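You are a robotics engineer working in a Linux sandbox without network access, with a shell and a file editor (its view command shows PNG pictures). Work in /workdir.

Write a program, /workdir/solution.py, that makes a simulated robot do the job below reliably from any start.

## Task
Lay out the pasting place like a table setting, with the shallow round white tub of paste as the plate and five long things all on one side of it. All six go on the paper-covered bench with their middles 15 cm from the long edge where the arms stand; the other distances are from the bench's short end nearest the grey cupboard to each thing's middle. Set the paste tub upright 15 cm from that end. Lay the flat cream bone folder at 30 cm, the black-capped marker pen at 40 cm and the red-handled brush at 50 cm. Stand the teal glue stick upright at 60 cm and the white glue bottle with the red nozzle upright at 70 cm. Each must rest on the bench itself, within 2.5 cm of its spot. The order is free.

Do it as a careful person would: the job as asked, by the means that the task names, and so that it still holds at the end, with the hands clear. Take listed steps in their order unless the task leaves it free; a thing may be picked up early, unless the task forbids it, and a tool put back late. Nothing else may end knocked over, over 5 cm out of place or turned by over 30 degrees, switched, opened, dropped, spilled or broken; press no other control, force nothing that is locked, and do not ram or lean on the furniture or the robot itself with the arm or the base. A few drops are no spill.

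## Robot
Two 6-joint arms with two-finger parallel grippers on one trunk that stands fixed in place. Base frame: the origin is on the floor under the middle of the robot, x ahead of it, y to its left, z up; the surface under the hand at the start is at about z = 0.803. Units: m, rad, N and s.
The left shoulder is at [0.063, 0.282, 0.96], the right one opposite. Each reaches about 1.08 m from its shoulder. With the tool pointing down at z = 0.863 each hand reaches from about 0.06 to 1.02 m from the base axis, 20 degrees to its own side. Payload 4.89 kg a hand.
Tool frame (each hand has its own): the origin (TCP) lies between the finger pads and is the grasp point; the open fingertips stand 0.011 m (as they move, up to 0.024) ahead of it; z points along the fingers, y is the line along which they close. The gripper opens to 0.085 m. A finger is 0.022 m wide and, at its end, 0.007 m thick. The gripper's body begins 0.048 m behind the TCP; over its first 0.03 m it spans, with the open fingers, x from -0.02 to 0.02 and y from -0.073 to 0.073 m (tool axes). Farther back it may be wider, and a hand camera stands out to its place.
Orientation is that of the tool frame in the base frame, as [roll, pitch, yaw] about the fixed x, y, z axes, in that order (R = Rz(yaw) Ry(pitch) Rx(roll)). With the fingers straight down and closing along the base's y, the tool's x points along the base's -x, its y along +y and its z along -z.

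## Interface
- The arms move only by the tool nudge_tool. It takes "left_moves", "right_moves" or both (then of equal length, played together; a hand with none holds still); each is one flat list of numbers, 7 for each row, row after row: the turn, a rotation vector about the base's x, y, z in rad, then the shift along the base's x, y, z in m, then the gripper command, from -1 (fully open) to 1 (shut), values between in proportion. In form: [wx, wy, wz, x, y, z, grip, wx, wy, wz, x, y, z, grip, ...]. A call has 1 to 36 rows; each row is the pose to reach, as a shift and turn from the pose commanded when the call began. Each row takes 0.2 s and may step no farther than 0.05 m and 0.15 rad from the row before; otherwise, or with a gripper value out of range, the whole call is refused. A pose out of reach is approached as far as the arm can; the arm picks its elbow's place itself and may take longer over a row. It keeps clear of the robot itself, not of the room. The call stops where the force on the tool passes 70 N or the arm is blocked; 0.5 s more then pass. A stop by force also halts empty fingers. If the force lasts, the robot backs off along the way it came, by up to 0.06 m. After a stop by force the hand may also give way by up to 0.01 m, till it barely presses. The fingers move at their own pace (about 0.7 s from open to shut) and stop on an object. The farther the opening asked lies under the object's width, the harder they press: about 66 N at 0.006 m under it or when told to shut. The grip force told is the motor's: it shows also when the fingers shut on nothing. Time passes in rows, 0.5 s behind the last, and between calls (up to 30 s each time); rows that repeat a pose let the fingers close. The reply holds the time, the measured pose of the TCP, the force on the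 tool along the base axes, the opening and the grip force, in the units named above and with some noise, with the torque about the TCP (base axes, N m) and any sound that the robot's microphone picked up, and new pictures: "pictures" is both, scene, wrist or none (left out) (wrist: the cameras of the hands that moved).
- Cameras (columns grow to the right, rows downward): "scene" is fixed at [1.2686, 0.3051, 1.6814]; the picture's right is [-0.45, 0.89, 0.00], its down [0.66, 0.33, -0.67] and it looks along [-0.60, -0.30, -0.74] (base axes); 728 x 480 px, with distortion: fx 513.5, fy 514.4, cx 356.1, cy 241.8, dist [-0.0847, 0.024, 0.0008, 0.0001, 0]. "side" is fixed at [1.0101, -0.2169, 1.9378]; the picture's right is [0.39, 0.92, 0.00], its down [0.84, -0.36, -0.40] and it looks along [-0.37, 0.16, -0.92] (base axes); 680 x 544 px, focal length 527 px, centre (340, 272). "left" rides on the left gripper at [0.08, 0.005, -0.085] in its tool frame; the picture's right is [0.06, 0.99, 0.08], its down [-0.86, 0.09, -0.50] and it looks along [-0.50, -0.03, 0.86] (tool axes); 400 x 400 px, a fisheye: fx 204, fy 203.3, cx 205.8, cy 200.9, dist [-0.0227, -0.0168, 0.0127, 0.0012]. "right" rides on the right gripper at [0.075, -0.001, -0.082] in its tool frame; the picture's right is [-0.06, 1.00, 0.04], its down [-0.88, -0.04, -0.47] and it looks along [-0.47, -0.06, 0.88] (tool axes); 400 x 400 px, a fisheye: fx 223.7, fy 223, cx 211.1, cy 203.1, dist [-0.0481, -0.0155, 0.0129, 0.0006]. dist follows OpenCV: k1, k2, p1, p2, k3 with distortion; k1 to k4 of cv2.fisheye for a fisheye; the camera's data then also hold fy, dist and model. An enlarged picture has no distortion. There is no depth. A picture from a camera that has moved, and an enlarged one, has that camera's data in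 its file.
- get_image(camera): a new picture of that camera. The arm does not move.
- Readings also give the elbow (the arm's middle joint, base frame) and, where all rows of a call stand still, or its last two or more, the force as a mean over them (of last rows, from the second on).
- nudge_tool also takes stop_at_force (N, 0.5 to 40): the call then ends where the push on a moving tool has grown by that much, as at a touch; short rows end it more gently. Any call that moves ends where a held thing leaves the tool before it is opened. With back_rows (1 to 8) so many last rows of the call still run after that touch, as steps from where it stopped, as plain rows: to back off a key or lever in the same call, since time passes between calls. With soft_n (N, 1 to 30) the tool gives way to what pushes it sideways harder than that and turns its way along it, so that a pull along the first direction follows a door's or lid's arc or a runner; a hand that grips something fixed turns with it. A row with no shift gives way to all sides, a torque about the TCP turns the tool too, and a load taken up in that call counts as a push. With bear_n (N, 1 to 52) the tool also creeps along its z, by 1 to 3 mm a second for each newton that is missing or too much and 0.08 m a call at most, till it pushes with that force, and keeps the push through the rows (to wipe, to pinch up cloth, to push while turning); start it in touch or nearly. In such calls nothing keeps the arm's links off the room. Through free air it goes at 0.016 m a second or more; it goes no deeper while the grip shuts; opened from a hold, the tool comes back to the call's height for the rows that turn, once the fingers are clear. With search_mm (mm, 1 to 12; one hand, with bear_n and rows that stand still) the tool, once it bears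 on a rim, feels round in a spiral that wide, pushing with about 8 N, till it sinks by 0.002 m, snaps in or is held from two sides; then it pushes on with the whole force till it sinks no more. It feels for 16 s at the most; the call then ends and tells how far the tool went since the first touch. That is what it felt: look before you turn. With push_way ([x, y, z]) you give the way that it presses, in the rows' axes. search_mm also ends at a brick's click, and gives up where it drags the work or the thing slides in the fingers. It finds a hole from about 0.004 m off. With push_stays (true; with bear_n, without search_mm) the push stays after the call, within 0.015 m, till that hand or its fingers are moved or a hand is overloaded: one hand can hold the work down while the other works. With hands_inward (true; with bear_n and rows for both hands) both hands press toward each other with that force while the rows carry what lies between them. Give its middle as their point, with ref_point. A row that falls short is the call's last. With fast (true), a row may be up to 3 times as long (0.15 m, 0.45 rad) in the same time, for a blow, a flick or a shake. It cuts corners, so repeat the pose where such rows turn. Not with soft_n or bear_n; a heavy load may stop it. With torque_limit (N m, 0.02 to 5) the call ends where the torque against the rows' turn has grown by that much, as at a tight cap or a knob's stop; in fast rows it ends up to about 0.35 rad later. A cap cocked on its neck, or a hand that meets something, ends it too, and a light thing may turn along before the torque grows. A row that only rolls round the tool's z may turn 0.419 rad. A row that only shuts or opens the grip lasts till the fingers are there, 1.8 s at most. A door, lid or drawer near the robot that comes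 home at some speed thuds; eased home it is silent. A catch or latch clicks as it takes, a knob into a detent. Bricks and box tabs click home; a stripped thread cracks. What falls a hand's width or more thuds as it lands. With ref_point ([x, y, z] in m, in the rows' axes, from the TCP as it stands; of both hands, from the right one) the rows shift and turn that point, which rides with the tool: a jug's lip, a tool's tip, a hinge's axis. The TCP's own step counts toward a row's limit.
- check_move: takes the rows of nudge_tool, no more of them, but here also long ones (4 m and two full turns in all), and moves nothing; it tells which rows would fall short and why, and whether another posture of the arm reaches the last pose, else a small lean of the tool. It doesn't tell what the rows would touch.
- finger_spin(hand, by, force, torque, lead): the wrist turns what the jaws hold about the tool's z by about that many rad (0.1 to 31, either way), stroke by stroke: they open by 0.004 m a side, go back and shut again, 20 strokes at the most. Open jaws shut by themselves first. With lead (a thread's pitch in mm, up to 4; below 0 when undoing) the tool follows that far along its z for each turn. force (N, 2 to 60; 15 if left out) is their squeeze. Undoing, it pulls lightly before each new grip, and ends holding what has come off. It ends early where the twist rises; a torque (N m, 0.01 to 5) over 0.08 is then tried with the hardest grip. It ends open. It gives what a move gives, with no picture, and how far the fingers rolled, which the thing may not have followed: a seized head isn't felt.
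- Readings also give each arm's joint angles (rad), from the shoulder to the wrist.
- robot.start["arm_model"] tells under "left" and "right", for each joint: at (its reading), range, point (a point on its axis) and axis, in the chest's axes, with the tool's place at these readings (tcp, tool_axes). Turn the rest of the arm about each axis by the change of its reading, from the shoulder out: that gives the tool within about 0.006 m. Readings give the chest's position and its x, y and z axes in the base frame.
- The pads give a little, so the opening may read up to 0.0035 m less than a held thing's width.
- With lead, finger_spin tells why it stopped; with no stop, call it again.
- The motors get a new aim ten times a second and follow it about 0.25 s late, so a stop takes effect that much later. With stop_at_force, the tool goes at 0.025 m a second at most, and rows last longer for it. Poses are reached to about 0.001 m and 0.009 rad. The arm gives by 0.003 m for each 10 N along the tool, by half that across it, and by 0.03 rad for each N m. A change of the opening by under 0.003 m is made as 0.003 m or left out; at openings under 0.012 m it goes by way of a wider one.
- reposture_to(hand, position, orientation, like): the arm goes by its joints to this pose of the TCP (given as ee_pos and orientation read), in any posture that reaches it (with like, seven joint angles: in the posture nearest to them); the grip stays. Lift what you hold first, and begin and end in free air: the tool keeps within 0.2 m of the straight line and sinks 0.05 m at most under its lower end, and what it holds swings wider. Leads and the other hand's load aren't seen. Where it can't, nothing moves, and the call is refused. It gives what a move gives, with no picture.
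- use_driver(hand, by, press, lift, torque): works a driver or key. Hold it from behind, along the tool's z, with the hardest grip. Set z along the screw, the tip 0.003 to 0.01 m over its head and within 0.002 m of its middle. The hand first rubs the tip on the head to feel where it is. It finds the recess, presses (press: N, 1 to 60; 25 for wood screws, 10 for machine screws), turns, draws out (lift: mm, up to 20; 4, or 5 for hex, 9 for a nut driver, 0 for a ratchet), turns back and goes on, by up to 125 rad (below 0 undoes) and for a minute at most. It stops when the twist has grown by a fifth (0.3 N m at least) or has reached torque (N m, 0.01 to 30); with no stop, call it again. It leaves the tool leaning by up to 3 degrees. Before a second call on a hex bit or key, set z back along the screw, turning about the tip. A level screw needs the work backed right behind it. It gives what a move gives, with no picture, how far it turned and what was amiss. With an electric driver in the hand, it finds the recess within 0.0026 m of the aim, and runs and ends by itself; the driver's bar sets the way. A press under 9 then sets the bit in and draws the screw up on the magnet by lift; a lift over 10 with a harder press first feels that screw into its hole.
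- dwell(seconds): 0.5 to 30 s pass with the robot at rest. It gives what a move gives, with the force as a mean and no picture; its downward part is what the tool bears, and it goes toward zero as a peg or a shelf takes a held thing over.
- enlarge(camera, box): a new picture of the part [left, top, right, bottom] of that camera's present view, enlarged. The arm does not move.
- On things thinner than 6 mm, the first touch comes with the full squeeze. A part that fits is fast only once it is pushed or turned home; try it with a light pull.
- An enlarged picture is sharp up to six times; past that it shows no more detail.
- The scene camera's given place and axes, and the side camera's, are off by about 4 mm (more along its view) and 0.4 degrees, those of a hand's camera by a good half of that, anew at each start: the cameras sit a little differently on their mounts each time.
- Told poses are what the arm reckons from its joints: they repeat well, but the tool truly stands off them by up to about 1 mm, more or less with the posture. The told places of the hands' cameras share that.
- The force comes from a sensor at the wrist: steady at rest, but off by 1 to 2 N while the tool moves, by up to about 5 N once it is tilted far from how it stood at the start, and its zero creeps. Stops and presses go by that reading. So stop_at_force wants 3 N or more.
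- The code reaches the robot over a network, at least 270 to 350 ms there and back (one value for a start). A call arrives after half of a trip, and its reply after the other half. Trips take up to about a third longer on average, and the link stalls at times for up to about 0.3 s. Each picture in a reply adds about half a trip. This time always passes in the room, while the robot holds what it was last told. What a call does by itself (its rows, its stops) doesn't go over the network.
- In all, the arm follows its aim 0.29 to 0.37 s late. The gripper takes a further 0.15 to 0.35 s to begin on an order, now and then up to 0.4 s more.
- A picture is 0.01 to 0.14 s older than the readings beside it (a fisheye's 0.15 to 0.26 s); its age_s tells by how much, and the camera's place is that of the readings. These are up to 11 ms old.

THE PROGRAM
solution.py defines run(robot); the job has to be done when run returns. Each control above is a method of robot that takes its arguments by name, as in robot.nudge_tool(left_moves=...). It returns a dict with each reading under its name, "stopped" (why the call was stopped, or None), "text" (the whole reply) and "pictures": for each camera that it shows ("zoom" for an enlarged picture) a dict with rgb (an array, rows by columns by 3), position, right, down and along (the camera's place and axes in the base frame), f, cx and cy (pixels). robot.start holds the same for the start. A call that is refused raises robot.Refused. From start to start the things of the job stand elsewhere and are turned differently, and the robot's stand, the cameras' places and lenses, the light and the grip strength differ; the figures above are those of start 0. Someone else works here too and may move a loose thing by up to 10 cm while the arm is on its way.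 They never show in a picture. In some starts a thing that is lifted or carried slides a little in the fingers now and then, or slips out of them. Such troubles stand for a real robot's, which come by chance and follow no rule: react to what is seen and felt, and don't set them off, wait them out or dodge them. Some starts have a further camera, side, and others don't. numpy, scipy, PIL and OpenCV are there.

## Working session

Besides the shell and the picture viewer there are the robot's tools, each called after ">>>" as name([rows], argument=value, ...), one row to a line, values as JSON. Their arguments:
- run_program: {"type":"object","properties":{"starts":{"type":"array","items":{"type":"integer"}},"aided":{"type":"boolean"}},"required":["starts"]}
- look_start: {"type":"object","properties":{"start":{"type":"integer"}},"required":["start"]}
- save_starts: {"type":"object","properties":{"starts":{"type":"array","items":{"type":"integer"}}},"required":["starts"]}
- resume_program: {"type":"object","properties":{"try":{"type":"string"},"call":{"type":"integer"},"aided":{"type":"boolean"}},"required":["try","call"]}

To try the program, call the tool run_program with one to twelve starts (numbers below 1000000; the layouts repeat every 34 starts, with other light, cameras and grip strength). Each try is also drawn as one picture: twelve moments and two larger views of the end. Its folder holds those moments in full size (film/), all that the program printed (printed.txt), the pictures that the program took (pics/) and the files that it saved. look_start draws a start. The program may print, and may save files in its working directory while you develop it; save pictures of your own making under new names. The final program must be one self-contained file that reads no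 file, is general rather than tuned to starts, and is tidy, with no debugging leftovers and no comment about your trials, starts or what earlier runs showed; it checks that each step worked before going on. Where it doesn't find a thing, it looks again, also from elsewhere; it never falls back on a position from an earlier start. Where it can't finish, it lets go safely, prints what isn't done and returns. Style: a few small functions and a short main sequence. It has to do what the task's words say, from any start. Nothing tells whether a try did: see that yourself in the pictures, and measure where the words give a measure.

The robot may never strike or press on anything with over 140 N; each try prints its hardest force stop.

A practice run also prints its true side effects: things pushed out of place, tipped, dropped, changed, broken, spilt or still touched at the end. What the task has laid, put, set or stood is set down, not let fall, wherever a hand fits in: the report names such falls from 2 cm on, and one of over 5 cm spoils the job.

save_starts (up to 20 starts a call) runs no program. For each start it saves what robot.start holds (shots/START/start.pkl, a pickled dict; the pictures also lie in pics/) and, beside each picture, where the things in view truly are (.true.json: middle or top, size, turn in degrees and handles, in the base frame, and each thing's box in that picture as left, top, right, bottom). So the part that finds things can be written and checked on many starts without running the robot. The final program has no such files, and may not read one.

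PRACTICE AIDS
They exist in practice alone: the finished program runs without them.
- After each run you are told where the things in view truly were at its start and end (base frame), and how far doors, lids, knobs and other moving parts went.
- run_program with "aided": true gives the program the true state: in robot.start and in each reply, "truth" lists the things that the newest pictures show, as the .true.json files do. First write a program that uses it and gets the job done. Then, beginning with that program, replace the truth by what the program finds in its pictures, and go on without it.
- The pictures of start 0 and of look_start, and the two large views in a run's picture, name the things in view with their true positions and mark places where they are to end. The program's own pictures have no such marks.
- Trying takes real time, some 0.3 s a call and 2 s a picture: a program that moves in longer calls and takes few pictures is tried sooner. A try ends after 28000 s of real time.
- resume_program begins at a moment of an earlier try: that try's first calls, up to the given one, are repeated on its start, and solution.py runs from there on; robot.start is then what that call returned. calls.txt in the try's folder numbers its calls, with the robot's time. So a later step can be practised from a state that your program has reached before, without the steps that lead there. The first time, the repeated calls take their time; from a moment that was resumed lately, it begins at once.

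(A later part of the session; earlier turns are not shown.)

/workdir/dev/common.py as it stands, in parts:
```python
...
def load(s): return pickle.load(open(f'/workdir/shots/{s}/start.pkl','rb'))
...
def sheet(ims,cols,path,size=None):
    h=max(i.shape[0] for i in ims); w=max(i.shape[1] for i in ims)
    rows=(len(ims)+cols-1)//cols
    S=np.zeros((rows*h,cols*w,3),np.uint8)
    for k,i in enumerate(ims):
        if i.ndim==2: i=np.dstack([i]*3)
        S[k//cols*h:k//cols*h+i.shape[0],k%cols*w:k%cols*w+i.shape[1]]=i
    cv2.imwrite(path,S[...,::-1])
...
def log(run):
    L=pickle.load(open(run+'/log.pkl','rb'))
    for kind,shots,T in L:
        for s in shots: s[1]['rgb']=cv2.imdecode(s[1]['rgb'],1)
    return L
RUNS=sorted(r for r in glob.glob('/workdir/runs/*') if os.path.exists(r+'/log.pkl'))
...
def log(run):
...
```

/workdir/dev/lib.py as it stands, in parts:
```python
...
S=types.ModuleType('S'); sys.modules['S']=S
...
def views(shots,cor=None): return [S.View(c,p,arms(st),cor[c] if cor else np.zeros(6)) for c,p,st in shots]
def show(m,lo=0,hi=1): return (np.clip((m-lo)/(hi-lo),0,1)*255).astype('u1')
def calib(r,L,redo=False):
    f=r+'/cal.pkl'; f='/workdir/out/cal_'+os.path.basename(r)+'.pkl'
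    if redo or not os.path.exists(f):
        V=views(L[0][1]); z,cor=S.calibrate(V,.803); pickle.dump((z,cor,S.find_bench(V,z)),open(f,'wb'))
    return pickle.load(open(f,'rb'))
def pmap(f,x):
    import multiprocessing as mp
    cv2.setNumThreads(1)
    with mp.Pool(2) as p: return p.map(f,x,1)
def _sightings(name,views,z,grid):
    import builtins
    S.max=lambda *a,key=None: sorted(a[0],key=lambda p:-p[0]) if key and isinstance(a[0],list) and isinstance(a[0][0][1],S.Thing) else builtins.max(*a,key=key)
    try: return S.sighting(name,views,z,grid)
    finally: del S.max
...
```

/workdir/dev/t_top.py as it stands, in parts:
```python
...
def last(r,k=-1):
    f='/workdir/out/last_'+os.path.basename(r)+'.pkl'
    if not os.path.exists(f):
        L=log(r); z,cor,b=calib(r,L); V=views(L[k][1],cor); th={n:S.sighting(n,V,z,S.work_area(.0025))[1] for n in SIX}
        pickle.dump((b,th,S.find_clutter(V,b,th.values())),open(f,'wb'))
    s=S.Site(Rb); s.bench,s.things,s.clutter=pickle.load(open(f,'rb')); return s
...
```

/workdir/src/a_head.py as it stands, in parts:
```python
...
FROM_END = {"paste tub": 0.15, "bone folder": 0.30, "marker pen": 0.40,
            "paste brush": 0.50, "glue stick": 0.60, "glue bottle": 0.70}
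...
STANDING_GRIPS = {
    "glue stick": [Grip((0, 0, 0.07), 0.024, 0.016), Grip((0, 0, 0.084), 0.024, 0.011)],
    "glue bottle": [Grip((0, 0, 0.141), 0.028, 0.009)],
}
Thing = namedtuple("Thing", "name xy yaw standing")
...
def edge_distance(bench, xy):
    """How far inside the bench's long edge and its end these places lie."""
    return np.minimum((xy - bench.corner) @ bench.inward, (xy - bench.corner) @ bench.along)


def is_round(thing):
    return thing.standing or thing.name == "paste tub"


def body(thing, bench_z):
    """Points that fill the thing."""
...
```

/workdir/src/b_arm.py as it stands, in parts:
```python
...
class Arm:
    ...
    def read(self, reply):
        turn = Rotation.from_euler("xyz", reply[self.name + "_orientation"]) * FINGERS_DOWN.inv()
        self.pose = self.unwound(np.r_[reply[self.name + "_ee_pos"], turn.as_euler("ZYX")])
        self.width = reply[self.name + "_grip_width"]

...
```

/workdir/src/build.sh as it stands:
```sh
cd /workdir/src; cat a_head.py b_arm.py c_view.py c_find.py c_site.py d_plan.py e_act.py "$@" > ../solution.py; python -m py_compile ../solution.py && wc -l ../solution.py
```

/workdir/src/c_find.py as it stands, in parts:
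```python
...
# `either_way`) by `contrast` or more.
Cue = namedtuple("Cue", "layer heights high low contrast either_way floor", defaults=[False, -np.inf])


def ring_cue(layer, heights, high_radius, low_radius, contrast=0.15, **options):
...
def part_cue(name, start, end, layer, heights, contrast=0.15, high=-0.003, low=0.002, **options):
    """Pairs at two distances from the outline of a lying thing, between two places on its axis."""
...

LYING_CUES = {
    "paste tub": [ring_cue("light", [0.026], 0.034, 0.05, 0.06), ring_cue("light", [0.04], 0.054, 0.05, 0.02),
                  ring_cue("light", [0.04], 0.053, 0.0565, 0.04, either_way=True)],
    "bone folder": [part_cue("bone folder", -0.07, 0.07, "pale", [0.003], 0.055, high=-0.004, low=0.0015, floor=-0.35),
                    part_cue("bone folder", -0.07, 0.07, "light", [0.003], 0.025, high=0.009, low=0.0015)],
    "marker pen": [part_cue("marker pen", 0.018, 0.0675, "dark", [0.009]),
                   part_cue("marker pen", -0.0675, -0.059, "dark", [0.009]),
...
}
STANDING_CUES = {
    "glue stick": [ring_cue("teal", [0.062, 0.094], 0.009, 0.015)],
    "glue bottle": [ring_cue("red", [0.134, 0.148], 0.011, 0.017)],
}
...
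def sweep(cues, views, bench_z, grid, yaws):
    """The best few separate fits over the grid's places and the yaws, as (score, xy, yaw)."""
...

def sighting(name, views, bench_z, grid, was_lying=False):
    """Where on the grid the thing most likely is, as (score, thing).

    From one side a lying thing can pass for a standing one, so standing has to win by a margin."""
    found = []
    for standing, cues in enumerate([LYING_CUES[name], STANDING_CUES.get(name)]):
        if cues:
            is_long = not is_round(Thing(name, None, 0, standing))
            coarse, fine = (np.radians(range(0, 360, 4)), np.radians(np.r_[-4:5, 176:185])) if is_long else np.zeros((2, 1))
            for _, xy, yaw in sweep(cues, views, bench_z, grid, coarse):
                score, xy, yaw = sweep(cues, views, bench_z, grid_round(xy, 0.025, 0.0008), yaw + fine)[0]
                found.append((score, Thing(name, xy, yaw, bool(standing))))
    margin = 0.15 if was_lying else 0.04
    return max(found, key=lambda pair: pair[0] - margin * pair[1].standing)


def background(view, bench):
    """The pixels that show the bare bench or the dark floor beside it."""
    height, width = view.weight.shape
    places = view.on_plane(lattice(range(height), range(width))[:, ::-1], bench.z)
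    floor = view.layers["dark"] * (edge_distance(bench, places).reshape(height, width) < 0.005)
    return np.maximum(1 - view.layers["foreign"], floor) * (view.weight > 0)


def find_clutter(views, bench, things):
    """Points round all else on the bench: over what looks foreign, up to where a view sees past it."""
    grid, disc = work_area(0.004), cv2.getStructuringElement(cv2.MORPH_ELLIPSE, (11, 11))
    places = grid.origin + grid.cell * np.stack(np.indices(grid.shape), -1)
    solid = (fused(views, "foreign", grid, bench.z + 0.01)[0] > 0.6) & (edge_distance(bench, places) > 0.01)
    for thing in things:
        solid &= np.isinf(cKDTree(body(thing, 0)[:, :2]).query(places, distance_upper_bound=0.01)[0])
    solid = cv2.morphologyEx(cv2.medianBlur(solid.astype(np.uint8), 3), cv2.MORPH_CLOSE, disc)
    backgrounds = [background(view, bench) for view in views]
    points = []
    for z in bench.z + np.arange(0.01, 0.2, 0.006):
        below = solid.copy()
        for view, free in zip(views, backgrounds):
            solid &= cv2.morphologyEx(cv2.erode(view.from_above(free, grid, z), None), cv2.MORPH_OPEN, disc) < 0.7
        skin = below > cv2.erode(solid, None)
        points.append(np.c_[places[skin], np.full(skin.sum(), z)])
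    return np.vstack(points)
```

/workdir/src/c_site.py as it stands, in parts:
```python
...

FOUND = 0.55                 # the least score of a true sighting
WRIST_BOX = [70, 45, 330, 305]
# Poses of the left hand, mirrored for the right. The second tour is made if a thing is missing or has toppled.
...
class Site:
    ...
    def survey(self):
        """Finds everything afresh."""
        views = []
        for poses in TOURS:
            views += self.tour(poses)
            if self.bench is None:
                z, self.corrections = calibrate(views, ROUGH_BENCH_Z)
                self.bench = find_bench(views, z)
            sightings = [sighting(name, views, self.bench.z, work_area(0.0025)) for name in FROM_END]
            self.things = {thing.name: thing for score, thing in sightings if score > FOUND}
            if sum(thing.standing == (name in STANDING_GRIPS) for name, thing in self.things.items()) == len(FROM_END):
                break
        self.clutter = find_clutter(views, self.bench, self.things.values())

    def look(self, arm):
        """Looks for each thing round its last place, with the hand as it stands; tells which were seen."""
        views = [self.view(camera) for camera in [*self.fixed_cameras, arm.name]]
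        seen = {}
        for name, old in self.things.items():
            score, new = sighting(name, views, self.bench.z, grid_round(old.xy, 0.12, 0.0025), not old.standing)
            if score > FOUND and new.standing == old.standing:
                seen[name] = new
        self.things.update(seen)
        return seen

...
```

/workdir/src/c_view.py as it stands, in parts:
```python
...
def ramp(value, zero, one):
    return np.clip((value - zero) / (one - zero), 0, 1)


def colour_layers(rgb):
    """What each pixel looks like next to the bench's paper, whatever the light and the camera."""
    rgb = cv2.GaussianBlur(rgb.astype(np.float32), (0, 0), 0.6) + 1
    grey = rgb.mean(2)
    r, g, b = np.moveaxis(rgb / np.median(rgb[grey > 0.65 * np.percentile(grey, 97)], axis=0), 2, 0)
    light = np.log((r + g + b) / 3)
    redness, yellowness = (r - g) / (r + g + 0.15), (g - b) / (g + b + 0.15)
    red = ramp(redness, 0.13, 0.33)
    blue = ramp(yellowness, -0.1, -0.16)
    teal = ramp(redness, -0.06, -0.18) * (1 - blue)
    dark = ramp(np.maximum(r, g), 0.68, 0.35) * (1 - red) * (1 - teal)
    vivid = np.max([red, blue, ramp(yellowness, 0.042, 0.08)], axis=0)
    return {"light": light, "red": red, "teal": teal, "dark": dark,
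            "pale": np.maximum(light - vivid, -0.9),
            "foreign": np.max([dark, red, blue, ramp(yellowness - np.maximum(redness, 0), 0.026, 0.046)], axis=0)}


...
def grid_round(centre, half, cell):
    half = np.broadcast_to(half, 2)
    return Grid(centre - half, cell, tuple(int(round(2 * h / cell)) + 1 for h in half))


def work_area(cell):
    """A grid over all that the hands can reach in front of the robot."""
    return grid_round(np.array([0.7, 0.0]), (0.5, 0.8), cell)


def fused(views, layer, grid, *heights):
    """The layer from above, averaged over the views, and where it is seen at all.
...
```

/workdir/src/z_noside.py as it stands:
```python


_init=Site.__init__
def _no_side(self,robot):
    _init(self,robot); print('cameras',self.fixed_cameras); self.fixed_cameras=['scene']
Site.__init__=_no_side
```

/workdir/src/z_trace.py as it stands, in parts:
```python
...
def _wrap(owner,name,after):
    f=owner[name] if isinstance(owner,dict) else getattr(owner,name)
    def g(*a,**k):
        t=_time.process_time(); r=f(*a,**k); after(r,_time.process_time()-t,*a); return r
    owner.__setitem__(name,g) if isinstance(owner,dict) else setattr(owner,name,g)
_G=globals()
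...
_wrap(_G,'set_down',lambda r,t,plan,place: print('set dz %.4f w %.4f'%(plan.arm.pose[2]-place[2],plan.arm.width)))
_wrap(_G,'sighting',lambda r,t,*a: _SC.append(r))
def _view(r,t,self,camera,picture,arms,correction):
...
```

View /workdir/out/a.png

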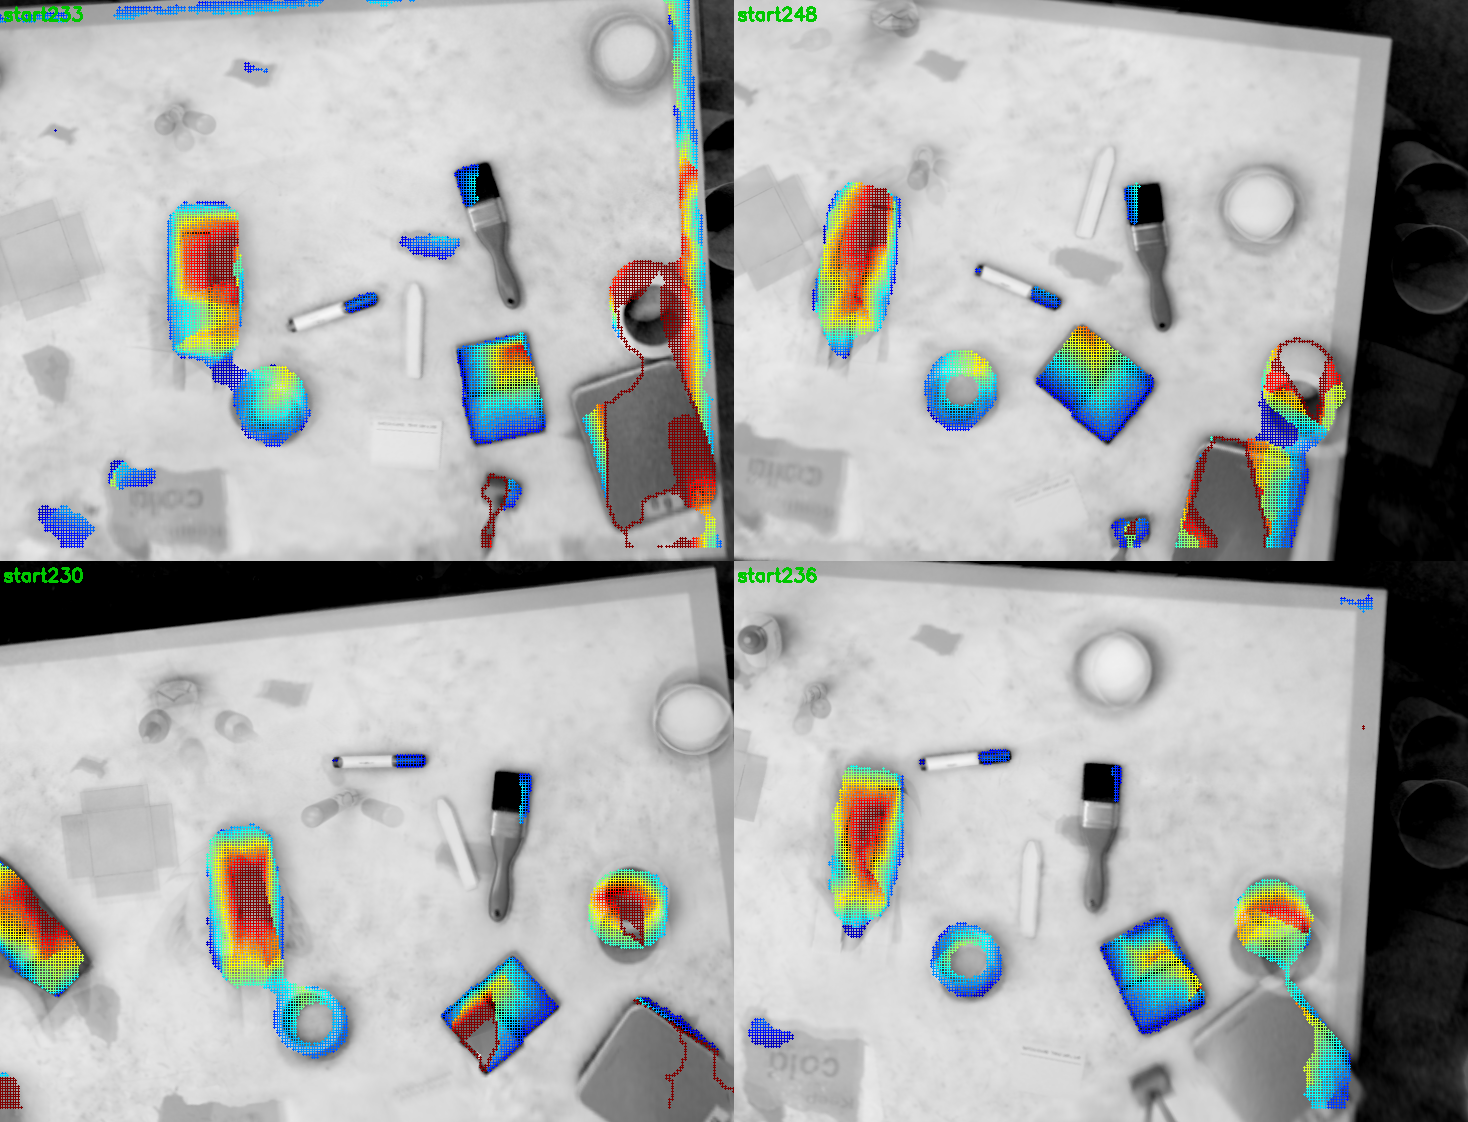

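```bash
cd /workdir/dev; export OPENBLAS_NUM_THREADS=1; cat > t_wood.py <<'EOF'
from lib import *
_cl=S.colour_layers
def cl(rgb):
    out=_cl(rgb); rgb=cv2.GaussianBlur(rgb.astype(np.float32),(0,0),.6)+1; grey=rgb.mean(2)
    r,g,b=np.moveaxis(rgb/np.median(rgb[grey>.65*np.percentile(grey,97)],axis=0),2,0)
    out['redness'],out['yellowness']=(r-g)/(r+g+.15),(g-b)/(g+b+.15); return out
S.colour_layers=cl
def f(r):
    L=log(r); z,cor,b=calib(r,L); V=[v for v in views(L[0][1],cor) if v.camera!='side']; g=S.work_area(.004)
    uv=np.stack(np.meshgrid(np.arange(-.02,.8,.004),np.arange(-.02,1.2,.004),indexing='ij'),-1)
    ij=((b.corner+uv[...,:1]*b.inward+uv[...,1:]*b.along-g.origin)/g.cell).astype('f')
    return r[-12:],np.dstack([cv2.remap(S.fused(V,l,g,z+.01*(l=='foreign'))[0].astype('f'),ij[...,1],ij[...,0],1) for l in('light','redness','yellowness','foreign')])
pickle.dump(pmap(f,[r for r in RUNS if r.split('/')[-1][:3] not in('010','011')]),open('../out/wood.pkl','wb'))
EOF
time python t_wood.py; python - <<'EOF'
from lib import *
R=pickle.load(open('../out/wood.pkl','rb')); A=np.array([x[1] for x in R]); M=np.median(A,0)
wood=cv2.erode(((M[...,1]>.05)&(M[...,1]<.16)&(M[...,0]>-.5)).astype('u1'),None)>0
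wood[130:]=0; wood[:,190:]=0; wood[60:,150:]=0
rim=wood.copy(); rim[12:]=0; patch=wood.copy(); patch[:14]=0; patch[:,:16]=0; patch[60:]=0
for (n,a) in R:
    y=a[...,2]-np.maximum(a[...,1],0); tape=(a[...,3]>.6)&(a[...,0]>-.5)&(y>.03)&(a[...,1]<.05); tape[:90]=0; tape[:,150:]=0; tape[:,:70]=0
    print(n,'rim',np.median(a[rim],0),'patch',np.median(a[patch],0),'tape',tape.sum(),np.median(a[tape],0)[:3] if tape.any() else '')
sheet([show(M[...,0],-1.5,.3),wood*255,show((A[...,3]>.6).mean(0)),show(M[...,1],0,.2)],2,'../out/a.png')
EOF
```

```text
s/006_start3 rim [-0.276  0.077  0.078  0.   ] patch [-0.297  0.064  0.073  0.   ] tape 0 
s/007_start0 rim [-0.227  0.086  0.072  0.   ] patch [-0.283  0.069  0.061  0.   ] tape 54 [-0.292 -0.     0.066]
/007_start19 rim [-0.284  0.077  0.066  0.027] patch [-0.254  0.062  0.064  0.   ] tape 14 [-0.422  0.007  0.065]
s/007_start2 rim [-0.295  0.075  0.087  0.   ] patch [-0.243  0.059  0.077  0.001] tape 48 [-0.218  0.008  0.058]
/007_start20 rim [-0.208  0.059  0.06   0.001] patch [-0.269  0.05   0.056  0.   ] tape 0 
/007_start21 rim [-0.293  0.089  0.076  0.   ] patch [-0.443  0.043  0.038  0.17 ] tape 0 
/007_start24 rim [-0.236  0.081  0.056  0.   ] patch [-0.257  0.07   0.053  0.   ] tape 37 [-0.23  -0.001  0.061]
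/007_start27 rim [-0.266  0.071  0.085  0.008] patch [-0.27   0.061  0.077  0.001] tape 14 [-0.469  0.015  0.073]
/007_start30 rim [-0.3    0.077  0.053  0.   ] patch [-0.278  0.064  0.053  0.   ] tape 17 [-0.386  0.013  0.067]
/007_start31 rim [-0.262  0.071  0.07   0.   ] patch [-0.256  0.059  0.063  0.   ] tape 77 [-0.259 -0.002  0.076]
/007_start32 rim [-0.257  0.081  0.065  0.   ] patch [-0.24   0.07   0.058  0.   ] tape 73 [-0.296  0.007  0.069]
/007_start33 rim [-0.277  0.089  0.066  0.   ] patch [-0.311  0.075  0.064  0.   ] tape 36 [-0.366  0.005  0.045]
s/007_start9 rim [-0.297  0.082  0.063  0.001] patch [-0.248  0.067  0.062  0.   ] tape 25 [-0.417  0.013  0.062]
/008_start10 rim [-0.269  0.07   0.063  0.   ] patch [-0.271  0.059  0.058  0.   ] tape 107 [-0.335  0.008  0.07 ]
/008_start18 rim [-0.279  0.065  0.083  0.013] patch [-0.257  0.052  0.076  0.05 ] tape 23 [-0.458  0.002  0.05 ]
/008_start23 rim [-0.252  0.077  0.078  0.   ] patch [-0.263  0.067  0.073  0.   ] tape 44 [-0.211  0.006  0.055]
s/008_start4 rim [-0.219  0.071  0.052  0.   ] patch [-0.246  0.063  0.047  0.   ] tape 4 [-0.398  0.02   0.051]
009_start103 rim [-0.196  0.059  0.076  0.003] patch [-0.231  0.052  0.069  0.   ] tape 26 [-0.438  0.007  0.085]
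009_start107 rim [-0.235  0.074  0.071  0.   ] patch [-0.283  0.063  0.065  0.   ] tape 77 [-0.354  0.008  0.053]
009_start108 rim [-0.212  0.073  0.069  0.   ] patch [-0.243  0.063  0.065  0.   ] tape 0 
009_start109 rim [-0.273  0.081  0.072  0.   ] patch [-0.243  0.064  0.066  0.   ] tape 0 
009_start117 rim [-0.189  0.078  0.062  0.   ] patch [-0.236  0.065  0.06   0.   ] tape 0 
009_start118 rim [-0.278  0.07   0.076  0.003] patch [-0.228  0.059  0.067  0.   ] tape 59 [-0.307  0.005  0.047]
009_start121 rim [-0.276  0.07   0.067  0.002] patch [-0.255  0.055  0.064  0.   ] tape 6 [-0.414  0.013  0.051]
009_start124 rim [-0.265  0.079  0.07   0.   ] patch [-0.244  0.066  0.067  0.   ] tape 0 
009_start127 rim [-0.293  0.072  0.076  0.   ] patch [-0.246  0.057  0.071  0.001] tape 2 [-0.372  0.027  0.058]
009_start128 rim [-0.24   0.065  0.082  0.012] patch [-0.225  0.054  0.073  0.002] tape 0 
009_start130 rim [-0.279  0.072  0.073  0.   ] patch [-0.26   0.062  0.065  0.   ] tape 67 [-0.328  0.005  0.062]
009_start131 rim [-0.282  0.077  0.06   0.   ] patch [-0.261  0.061  0.059  0.   ] tape 0 
012_start204 rim [-0.216  0.074  0.069  0.   ] patch [-0.264  0.056  0.057  0.   ] tape 45 [-0.284  0.012  0.055]
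012_start205 rim [-0.257  0.076  0.062  0.   ] patch [-0.26   0.062  0.061  0.   ] tape 45 [-0.369  0.009  0.054]
012_start208 rim [-0.219  0.073  0.07   0.005] patch [-0.258  0.059  0.069  0.   ] tape 24 [-0.348  0.011  0.062]
012_start214 rim [-0.293  0.073  0.073  0.   ] patch [-0.254  0.06   0.066  0.   ] tape 108 [-0.24  -0.     0.065]
012_start219 rim [-0.206  0.066  0.084  0.033] patch [-0.249  0.058  0.077  0.003] tape 0 
012_start220 rim [-0.276  0.064  0.064  0.002] patch [-0.223  0.055  0.055  0.   ] tape 58 [-0.394  0.005  0.07 ]
012_start222 rim [-0.287  0.07   0.084  0.003] patch [-0.284  0.058  0.076  0.013] tape 22 [-0.252 -0.011  0.059]
012_start223 rim [-0.233  0.058  0.07   0.02 ] patch [-0.22   0.048  0.063  0.   ] tape 17 [-0.369  0.009  0.053]
012_start224 rim [-0.256  0.064  0.085  0.015] patch [-0.322  0.035  0.072  0.105] tape 0 
012_start225 rim [-0.298  0.071  0.085  0.005] patch [-0.444  0.033  0.038  0.208] tape 0 
012_start226 rim [-0.251  0.079  0.058  0.   ] patch [-0.23   0.065  0.053  0.   ] tape 16 [-0.359  0.008  0.049]
012_start227 rim [-0.258  0.077  0.09   0.001] patch [-0.263  0.062  0.082  0.001] tape 63 [-0.204  0.003  0.076]
013_start206 rim [-0.272  0.081  0.08   0.001] patch [-0.228  0.066  0.076  0.   ] tape 131 [-0.321  0.003  0.074]
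013_start228 rim [-0.226  0.062  0.062  0.   ] patch [-0.255  0.052  0.056  0.   ] tape 20 [-0.453  0.012  0.082]
013_start229 rim [-0.299  0.089  0.061  0.004] patch [-0.325  0.111  0.025  0.128] tape 24 [-0.173  0.013  0.054]
013_start230 rim [-0.212  0.07   0.055  0.   ] patch [-0.219  0.057  0.054  0.   ] tape 0 
013_start231 rim [-0.284  0.076  0.089  0.001] patch [-0.309  0.064  0.083  0.003] tape 35 [-0.26   0.013  0.062]
013_start232 rim [-0.271  0.069  0.066  0.   ] patch [-0.258  0.057  0.062  0.   ] tape 92 [-0.235  0.001  0.052]
013_start233 rim [-0.313  0.074  0.114  0.644] patch [-0.236  0.065  0.102  0.575] tape 1 [-0.225  0.041  0.073]
013_start234 rim [-0.281  0.084  0.062  0.   ] patch [-0.26   0.068  0.058  0.   ] tape 9 [-0.354  0.005  0.062]
013_start235 rim [-0.285  0.072  0.067  0.   ] patch [-0.271  0.059  0.064  0.   ] tape 63 [-0.372  0.01   0.056]
013_start236 rim [-0.281  0.072  0.102  0.251] patch [-0.262  0.058  0.093  0.392] tape 54 [-0.307  0.013  0.066]
013_start237 rim [-0.253  0.06   0.063  0.   ] patch [-0.364  0.08   0.058  0.036] tape 67 [-0.343  0.007  0.056]
013_start248 rim [-0.242  0.071  0.059  0.   ] patch [-0.231  0.062  0.057  0.   ] tape 80 [-0.33   0.01   0.074]
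real	0m34.642s
user	1m3.398s
sys	0m2.563s
```

```bash
cd /workdir/dev; export OPENBLAS_NUM_THREADS=1; python - <<'EOF'
s=open('t_wood.py').read()
s=s.replace("; return out\n","""
    R,Y=out['redness'],out['yellowness']; o=np.max([out['dark'],out['red'],S.ramp(Y,-.1,-.16)],0)
    out['f2']=np.maximum(o,S.ramp(Y-np.clip(3*(R-.015),0,.14),.026,.046)); return out
""").replace("z+.01*(l=='foreign')","z+.01*(l[0]=='f')").replace("'foreign')])","'foreign','f2')])")
open('t_wood.py','w').write(s)
EOF
python t_wood.py; python - <<'EOF'
from lib import *
R=pickle.load(open('../out/wood.pkl','rb')); ims=[]
for n,a in R:
    im=np.dstack([show(a[...,0],-1.5,.3)]*3); o,w=a[...,3]>.6,a[...,4]>.6
    im[o&w]=(0,0,255); im[o&~w]=(255,0,0); im[w&~o]=(0,255,0); im=im[:170,:240].copy(); cv2.putText(im,n.split('start')[1],(20,28),0,.45,(0,0,0),1); ims.append(im)
sheet(ims,7,'../out/a.png')
EOF
```

```text
(no output)
```

View /workdir/out/a.png

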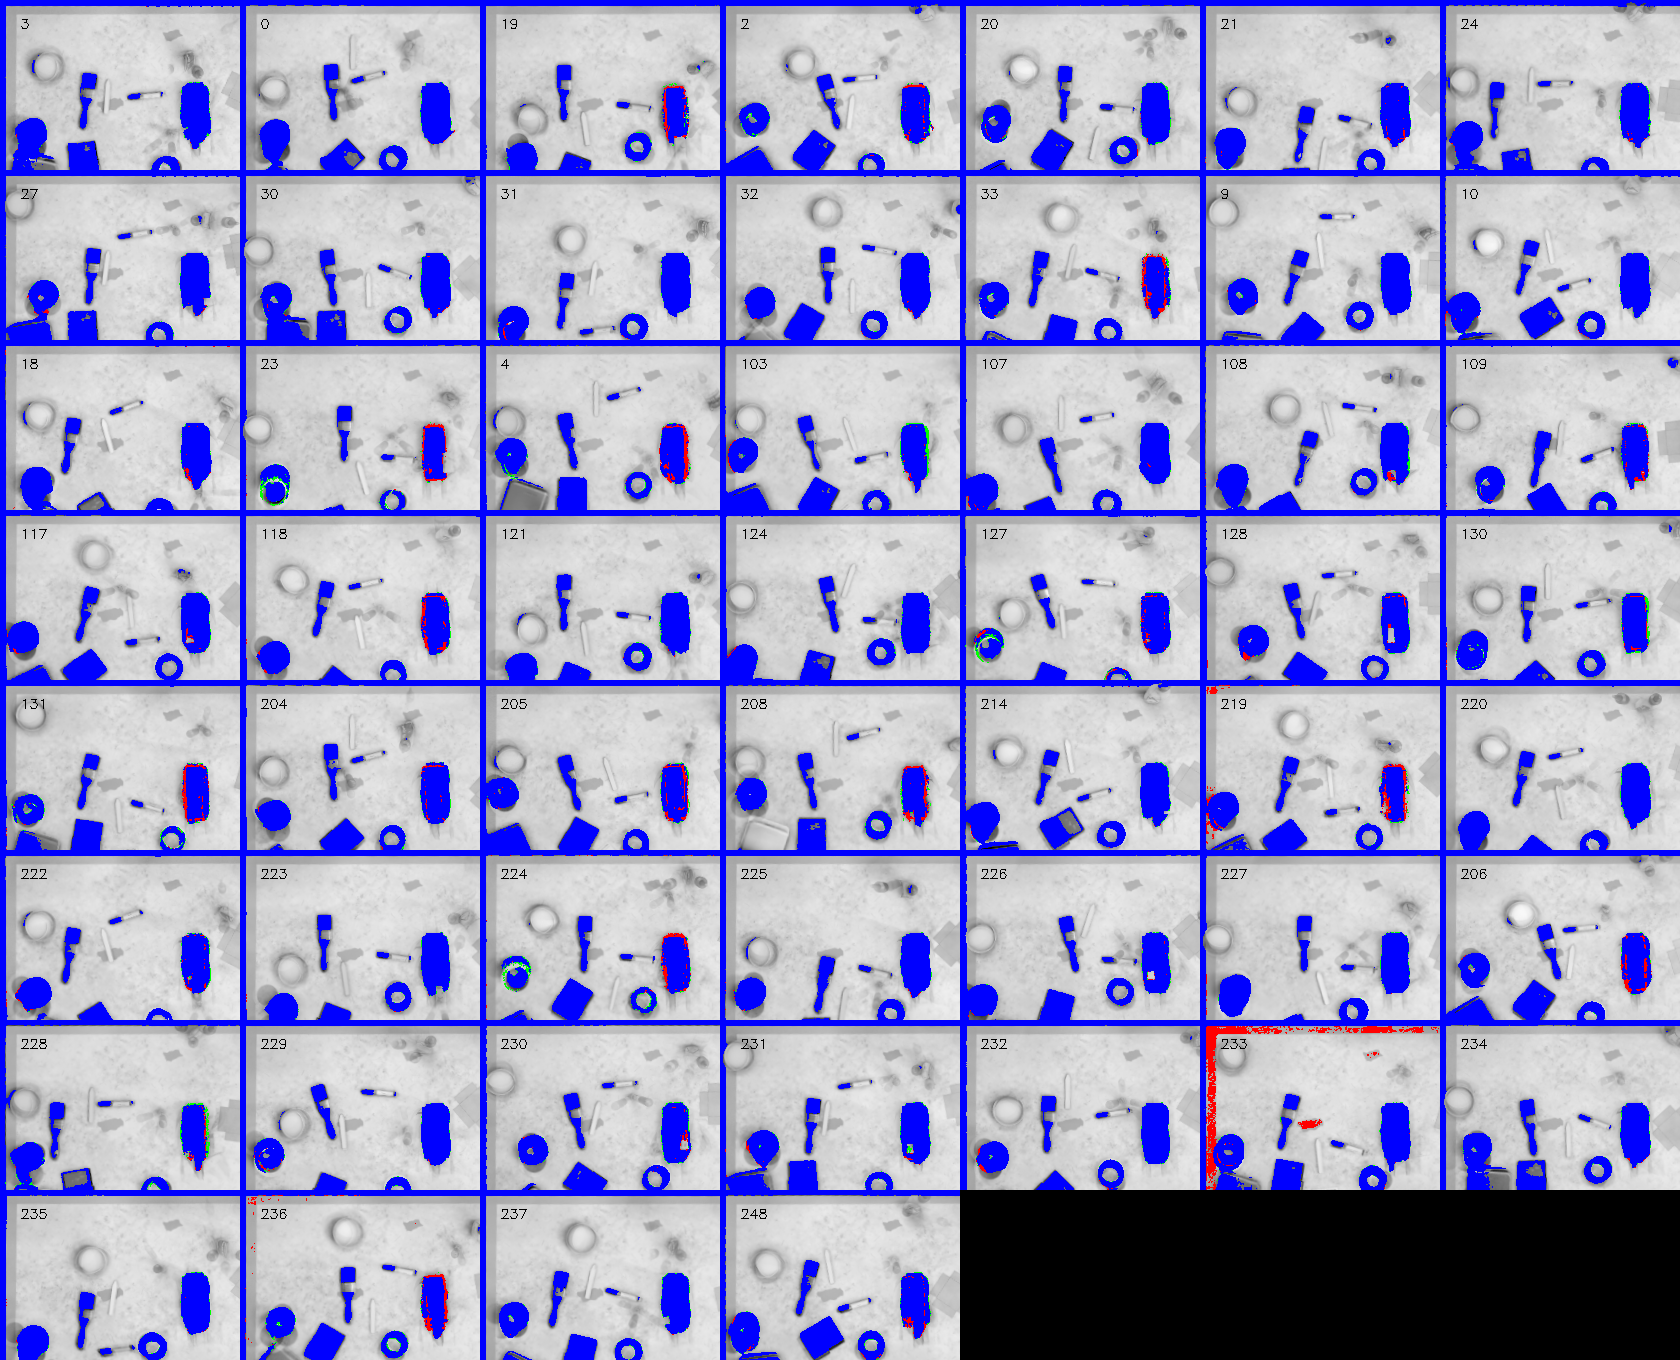

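```bash
cd /workdir/dev; export OPENBLAS_NUM_THREADS=1; sed -i 's/np.clip(3\*(R-.015),0,.14)/np.clip(2*(R-.01),0,.095)/' t_wood.py
python t_wood.py; python - <<'EOF'
from lib import *
R=pickle.load(open('../out/wood.pkl','rb')); ims=[]
for n,a in R:
    im=np.dstack([show(a[...,0],-1.5,.3)]*3); o,w=a[...,3]>.6,a[...,4]>.6
    im[o&w]=(0,0,255); im[o&~w]=(255,0,0); im[w&~o]=(0,255,0); im=im[:170,:240].copy(); cv2.putText(im,n.split('start')[1],(20,28),0,.45,(0,0,0),1); ims.append(((o^w)[:170,:240].sum(),im))
sheet([i for _,i in sorted(ims,key=lambda x:-x[0])[:20]],5,'../out/a.png')
EOF
```

```text
(no output)
```

View /workdir/out/a.png

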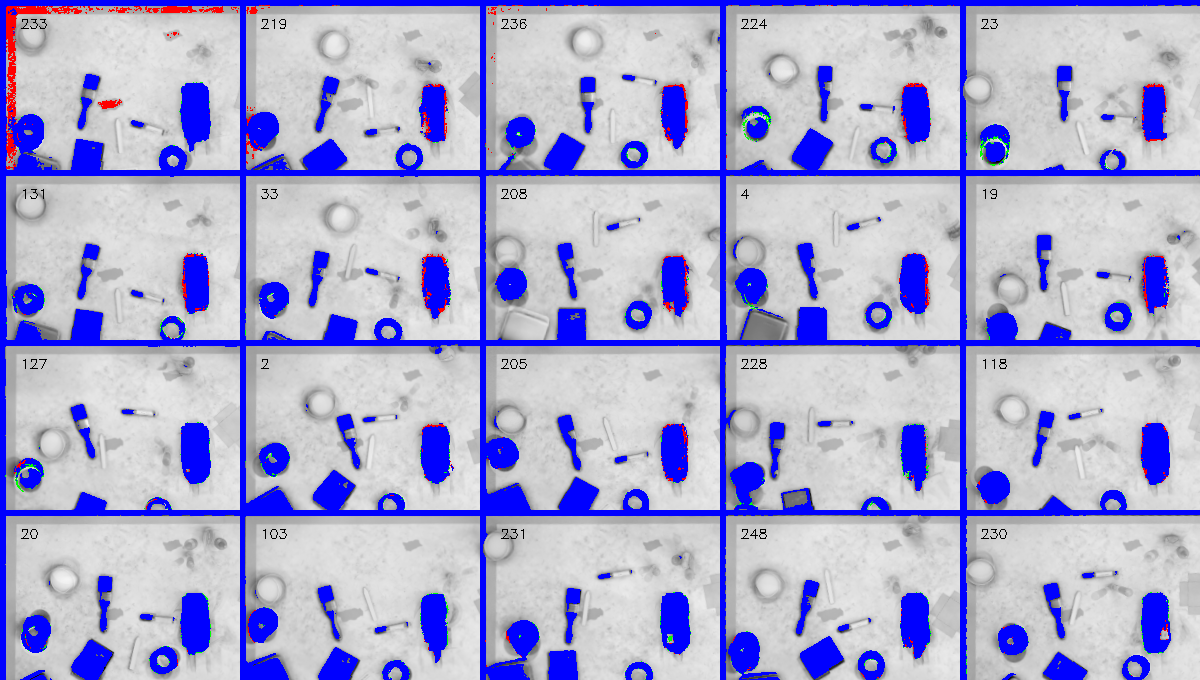

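```bash
cd /workdir/dev; export OPENBLAS_NUM_THREADS=1; python - <<'EOF'
s=open('t_wood.py').read()
s=s.replace("S.ramp(Y-np.clip(2*(R-.01),0,.095),.026,.046))","S.ramp(Y-np.maximum(R-.005,0),.026,.046)*(cv2.dilate(cv2.blur(Y-np.clip(2*R-.02,0,.12),(5,5)),np.ones((21,21)))>.035))")
open('t_wood.py','w').write(s)
EOF
python t_wood.py; python - <<'EOF'
from lib import *
R=pickle.load(open('../out/wood.pkl','rb')); ims=[]
for n,a in R:
    im=np.dstack([show(a[...,0],-1.5,.3)]*3); o,w=a[...,3]>.6,a[...,4]>.6
    im[o&w]=(0,0,255); im[o&~w]=(255,0,0); im[w&~o]=(0,255,0); im=im[:170,:240].copy(); cv2.putText(im,n.split('start')[1],(20,28),0,.45,(0,0,0),1); ims.append(((o&~w)[:170,:240].sum()*3+(o^w)[:170,:240].sum(),im))
sheet([i for _,i in sorted(ims,key=lambda x:-x[0])[:15]],5,'../out/a.png')
EOF
```

```text
(no output)
```

View /workdir/out/a.png

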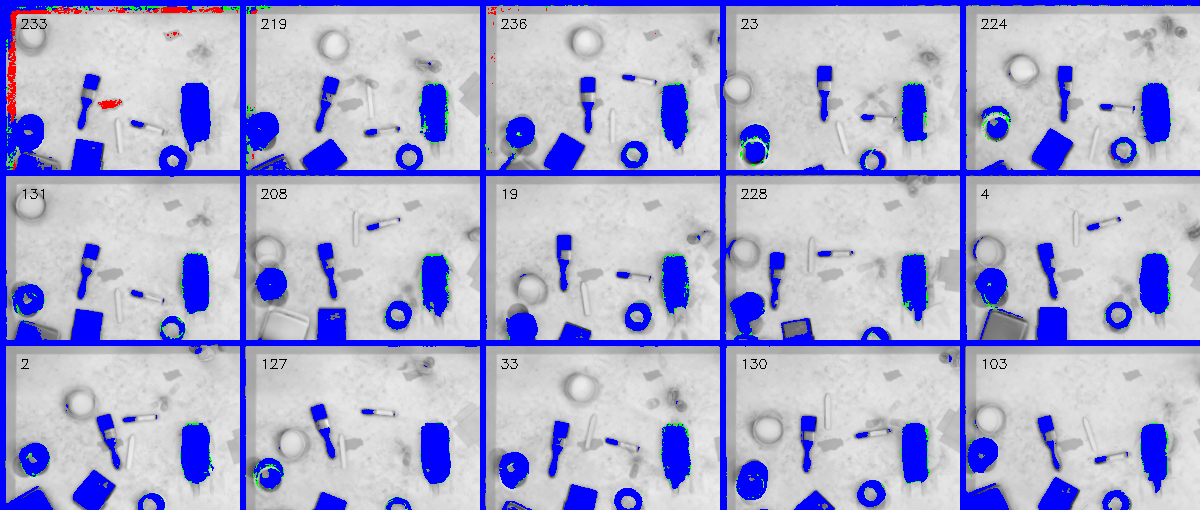

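```bash
cd /workdir/src; python - <<'EOF'
def sub(f,a,b):
    s=open(f).read(); assert s.count(a)==1,(f,a); open(f,'w').write(s.replace(a,b))
sub('c_view.py','''    return {"light": light, "red": red, "teal": teal, "dark": dark,
            "pale": np.maximum(light - vivid, -0.9),
            "foreign": np.max([dark, red, blue, ramp(yellowness - np.maximum(redness, 0), 0.026, 0.046)], axis=0)}
''','''    # The bench's wood is faintly yellow, so faint yellow counts only next to plain yellow.
    plain = cv2.dilate(cv2.blur(yellowness - np.clip(2 * redness - 0.02, 0, 0.12), (5, 5)), np.ones((21, 21)))
    yellow = ramp(yellowness - np.maximum(redness, 0), 0.026, 0.046) * (plain > 0.035)
    return {"light": light, "red": red, "teal": teal, "dark": dark,
            "pale": np.maximum(light - vivid, -0.9), "foreign": np.max([dark, red, blue, yellow], axis=0)}
''')
sub('c_find.py','edge_distance(bench, places) > 0.01)','edge_distance(bench, places) > 0.015)')
EOF
grep -B5 -A4 "Looking" ../runs/013_start231/trace.txt | cut -c1-200; cd ../dev; python - <<'EOF'
import glob,re,collections,numpy as np
D=collections.defaultdict(list)
for f in glob.glob('/workdir/runs/01[23]_*/trace.txt'):
    if '214' in f: continue
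    for l in open(f):
        if ' | ' not in l: continue
        kind=l.split('|')[0].strip()
        for n,ly,s in re.findall(r'\| ([a-z]+)(_LYING)? ([\d.]+)',l):
            if kind=='survey': D[n,'survey'].append((float(s),f[-13:-10]))
            elif kind.endswith(n): D[n,'near' if kind[:4]=='near' else 'hover'].append((float(s),f[-13:-10]))
for k in sorted(D): print(k,len(D[k]),sorted(D[k])[:4],np.median([x[0] for x in D[k]]))
EOF
```

```text
    near bone folder | tub 0.35(0.533,0.315) | folder 0.64(0.589,-0.051) | pen 0.71(0.587,-0.059) | brush 0.77(0.769,0.099) | stick 0.83(0.547,-0.213) | bottle 0.82(0.502,-0.339) cpu 0.8 call 47
  lift 0.035 legs 1 cpu 0.4 pick dz -0.0019 w 0.0164 set dz -0.0022 w 0.0164
    bone folder | tub 0.48(0.533,0.316) | folder 0.59(0.516,0.168) | pen 0.20(0.703,0.040) | brush 0.73(0.769,0.099) | stick 0.83(0.547,-0.213) | bottle 0.82(0.503,-0.339) cpu 0.8 call 58
goto marker pen right cost 1.88 grip (0, 0, 0.009) open 0.047 [ 0.587 -0.059  0.823  1.292  0.     0.   ] [ 0.512  0.068  0.823 -0.094  0.     0.   ] cpu 1.0
    marker pen | tub 0.34(0.532,0.315) | folder 0.27(0.573,0.168) | pen 0.19(0.701,0.039) | brush 0.75(0.768,0.099) | stick 0.83(0.547,-0.212) | bottle 0.82(0.502,-0.338) cpu 0.9 call 61
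Looking again: the marker pen is not seen where it should be.
    survey | tub 0.73(0.535,0.316) | folder 0.76(0.731,0.045) | pen 0.80(0.513,0.168) | brush 0.77(0.769,0.101) | stick 0.84(0.548,-0.214) | bottle 0.86(0.503,-0.339) cpu 9.9 call 85
goto marker pen left cost 1.43 grip (0, 0, 0.009) open 0.047 [ 0.513  0.168  0.823 -0.087  0.     0.   ] [ 0.512  0.068  0.823 -0.094  0.     0.   ] cpu 0.8
    marker pen | tub 0.52(0.535,0.315) | folder 0.44(0.730,0.044) | pen 0.80(0.513,0.167) | brush 0.74(0.769,0.100) | stick 0.82(0.547,-0.213) | bottle 0.83(0.502,-0.339) cpu 0.7 call 88
PLAN marker pen left cost 0.57 grip (0, 0, 0.009) open 0.047 [ 0.513  0.167  0.823 -0.087  0.     0.   ] [ 0.512  0.068  0.823 -0.094  0.     0.   ] cpu 0.6
('bottle', 'hover') 54 [(0.69, '233'), (0.76, '233'), (0.79, '233'), (0.8, '233')] 0.85
('bottle', 'near') 26 [(0.75, '228'), (0.76, '220'), (0.77, '222'), (0.77, '224')] 0.79
('bottle', 'survey') 67 [(0.79, '233'), (0.8, '233'), (0.82, '220'), (0.82, '220')] 0.85
('brush', 'hover') 49 [(0.6, '205'), (0.63, '205'), (0.7, '236'), (0.71, '229')] 0.8
('brush', 'near') 27 [(0.39, '205'), (0.56, '248'), (0.59, '225'), (0.6, '227')] 0.7
('brush', 'survey') 67 [(0.72, '225'), (0.72, '228'), (0.74, '208'), (0.74, '235')] 0.78
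('folder', 'hover') 54 [(0.59, '231'), (0.69, '225'), (0.7, '225'), (0.75, '224')] 0.82
('folder', 'near') 31 [(0.43, '224'), (0.47, '225'), (0.61, '228'), (0.62, '237')] 0.7
('folder', 'survey') 67 [(0.68, '225'), (0.69, '225'), (0.74, '222'), (0.75, '225')] 0.8
('pen', 'hover') 48 [(0.19, '231'), (0.61, '227'), (0.65, '227'), (0.71, '228')] 0.79
('pen', 'near') 23 [(0.42, '219'), (0.47, '228'), (0.53, '233'), (0.55, '236')] 0.68
('pen', 'survey') 67 [(0.69, '235'), (0.69, '235'), (0.72, '224'), (0.73, '219')] 0.79
('stick', 'hover') 50 [(0.76, '237'), (0.77, '224'), (0.78, '224'), (0.78, '237')] 0.825
('stick', 'near') 24 [(0.36, '222'), (0.47, '219'), (0.73, '204'), (0.82, '224')] 0.85
('stick', 'survey') 67 [(0.77, '237'), (0.78, '208'), (0.8, '206'), (0.8, '206')] 0.83
('tub', 'hover') 52 [(0.64, '206'), (0.66, '222'), (0.66, '230'), (0.67, '219')] 0.73
('tub', 'near') 28 [(0.37, '248'), (0.46, '236'), (0.49, '206'), (0.52, '236')] 0.585
('tub', 'survey') 67 [(0.67, '236'), (0.69, '248'), (0.71, '208'), (0.71, '224')] 0.75
```

```bash
cd /workdir/src; export OPENBLAS_NUM_THREADS=1; python - <<'EOF'
def sub(f,a,b):
    s=open(f).read(); assert s.count(a)==1,(f,a); open(f,'w').write(s.replace(a,b))
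fol='''    "bone folder": [part_cue("bone folder", -0.07, 0.07, "pale", [0.003], 0.055, high=-0.004, low=0.0015, floor=-0.35),
                    part_cue("bone folder", -0.07, 0.07, "light", [0.003], 0.025, high=0.009, low=0.0015)],
'''
sub('c_find.py',fol,'')
sub('c_find.py','}\nSTANDING_CUES',fol+'}\nSTANDING_CUES')
sub('c_find.py','LYING_CUES = {','# The things are sought in this order, the least distinct ones last.\nLYING_CUES = {')
s=open('c_find.py').read(); a=s.index('def sighting'); b=s.index('def background')
open('c_find.py','w').write(s[:a]+'''def candidates(name, views, bench_z, grid):
    """The best fits of the thing on the grid, lying and standing, as (score, thing)."""
    for standing, cues in ((False, LYING_CUES[name]), (True, STANDING_CUES.get(name))):
        coarse, fine = np.radians(range(0, 360, 4)), np.radians(np.r_[-4:5, 176:185])
        if is_round(Thing(name, None, 0, standing)):
            coarse = fine = np.zeros(1)
        for _, xy, yaw in sweep(cues, views, bench_z, grid, coarse) if cues else []:
            score, xy, yaw = sweep(cues, views, bench_z, grid_round(xy, 0.025, 0.0008), yaw + fine)[0]
            yield score, Thing(name, xy, yaw, standing)


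def covers(thing, places, margin):
    return np.isfinite(cKDTree(body(thing, 0)[:, :2]).query(places, distance_upper_bound=margin)[0])


def find_thing(name, views, bench_z, grid, known):
    """The thing's best fit on the grid that is not one of the other known things, or None.

    From one side a lying thing can pass for a standing one, so standing has to win by a margin."""
    margin = 0.15 if name in known and not known[name].standing else 0.04
    others = [other for other in known.values() if other.name != name]
    fits = sorted(candidates(name, views, bench_z, grid), key=lambda fit: margin * fit[1].standing - fit[0])
    for score, thing in fits:
        if score > FOUND and all(covers(other, body(thing, 0)[:, :2], 0.005).mean() < 0.5 for other in others):
            return thing
    return None


'''+s[b:])
sub('c_find.py','solid &= np.isinf(cKDTree(body(thing, 0)[:, :2]).query(places, distance_upper_bound=0.01)[0])','solid &= ~covers(thing, places, 0.01)')
sub('c_site.py','FOUND = 0.55                 # the least score of a true sighting\n','')
sub('c_find.py','''defaults=[False, -np.inf])
''','''defaults=[False, -np.inf])
FOUND = 0.55                 # the least score of a true fit
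''')
sub('c_site.py','''            sightings = [sighting(name, views, self.bench.z, work_area(0.0025)) for name in FROM_END]
            self.things = {thing.name: thing for score, thing in sightings if score > FOUND}
            if sum(thing.standing == (name in STANDING_GRIPS) for name, thing in self.things.items()) == len(FROM_END):
                break
''','''            self.things = {}
            for name in LYING_CUES:
                if thing := find_thing(name, views, self.bench.z, work_area(0.0025), self.things):
                    self.things[name] = thing
            if len(self.things) == len(FROM_END) and all(self.things[name].standing for name in STANDING_CUES):
                break
''')
sub('c_site.py','''            score, new = sighting(name, views, self.bench.z, grid_round(old.xy, 0.12, 0.0025), not old.standing)
            if score > FOUND and new.standing == old.standing:''','''            new = find_thing(name, views, self.bench.z, grid_round(old.xy, 0.12, 0.0025), self.things)
            if new and new.standing == old.standing:''')
# dev helpers
sub('z_trace.py',"_wrap(_G,'sighting',lambda r,t,*a: _SC.append(r))","""_cand=candidates
def candidates(*a):
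    _G['_C']=list(_cand(*a)); return _C
_wrap(_G,'find_thing',lambda r,t,*a: _SC.append([c for c in _C if c[1] is r][0] if r else (lambda c:(min(c[0],.549),c[1]))(max(_C,key=lambda c:c[0]))))""")
s=open('../dev/lib.py').read(); s=s[:s.index('def _sightings')]+'''S.sightings=lambda *a: sorted(S.candidates(*a),key=lambda p:-p[0])
S.sighting=lambda *a: S.sightings(*a)[0]
'''
open('../dev/lib.py','w').write(s)
EOF
python --version; sh build.sh z_trace.py z_noside.py; sh build.sh; awk 'length>120{print FILENAME":"FNR": "length}' a_head.py b_arm.py c_view.py c_find.py c_site.py d_plan.py e_act.py; python -m pyflakes ../solution.py 2>&1 | head
```

```text
Python 3.13.15
947 ../solution.py
887 ../solution.py
c_view.py:32: 121
c_view.py:73: 122
c_find.py:37: 124
d_plan.py:43: 134
d_plan.py:53: 122
d_plan.py:112: 124
python3.13: No module named pyflakes
```

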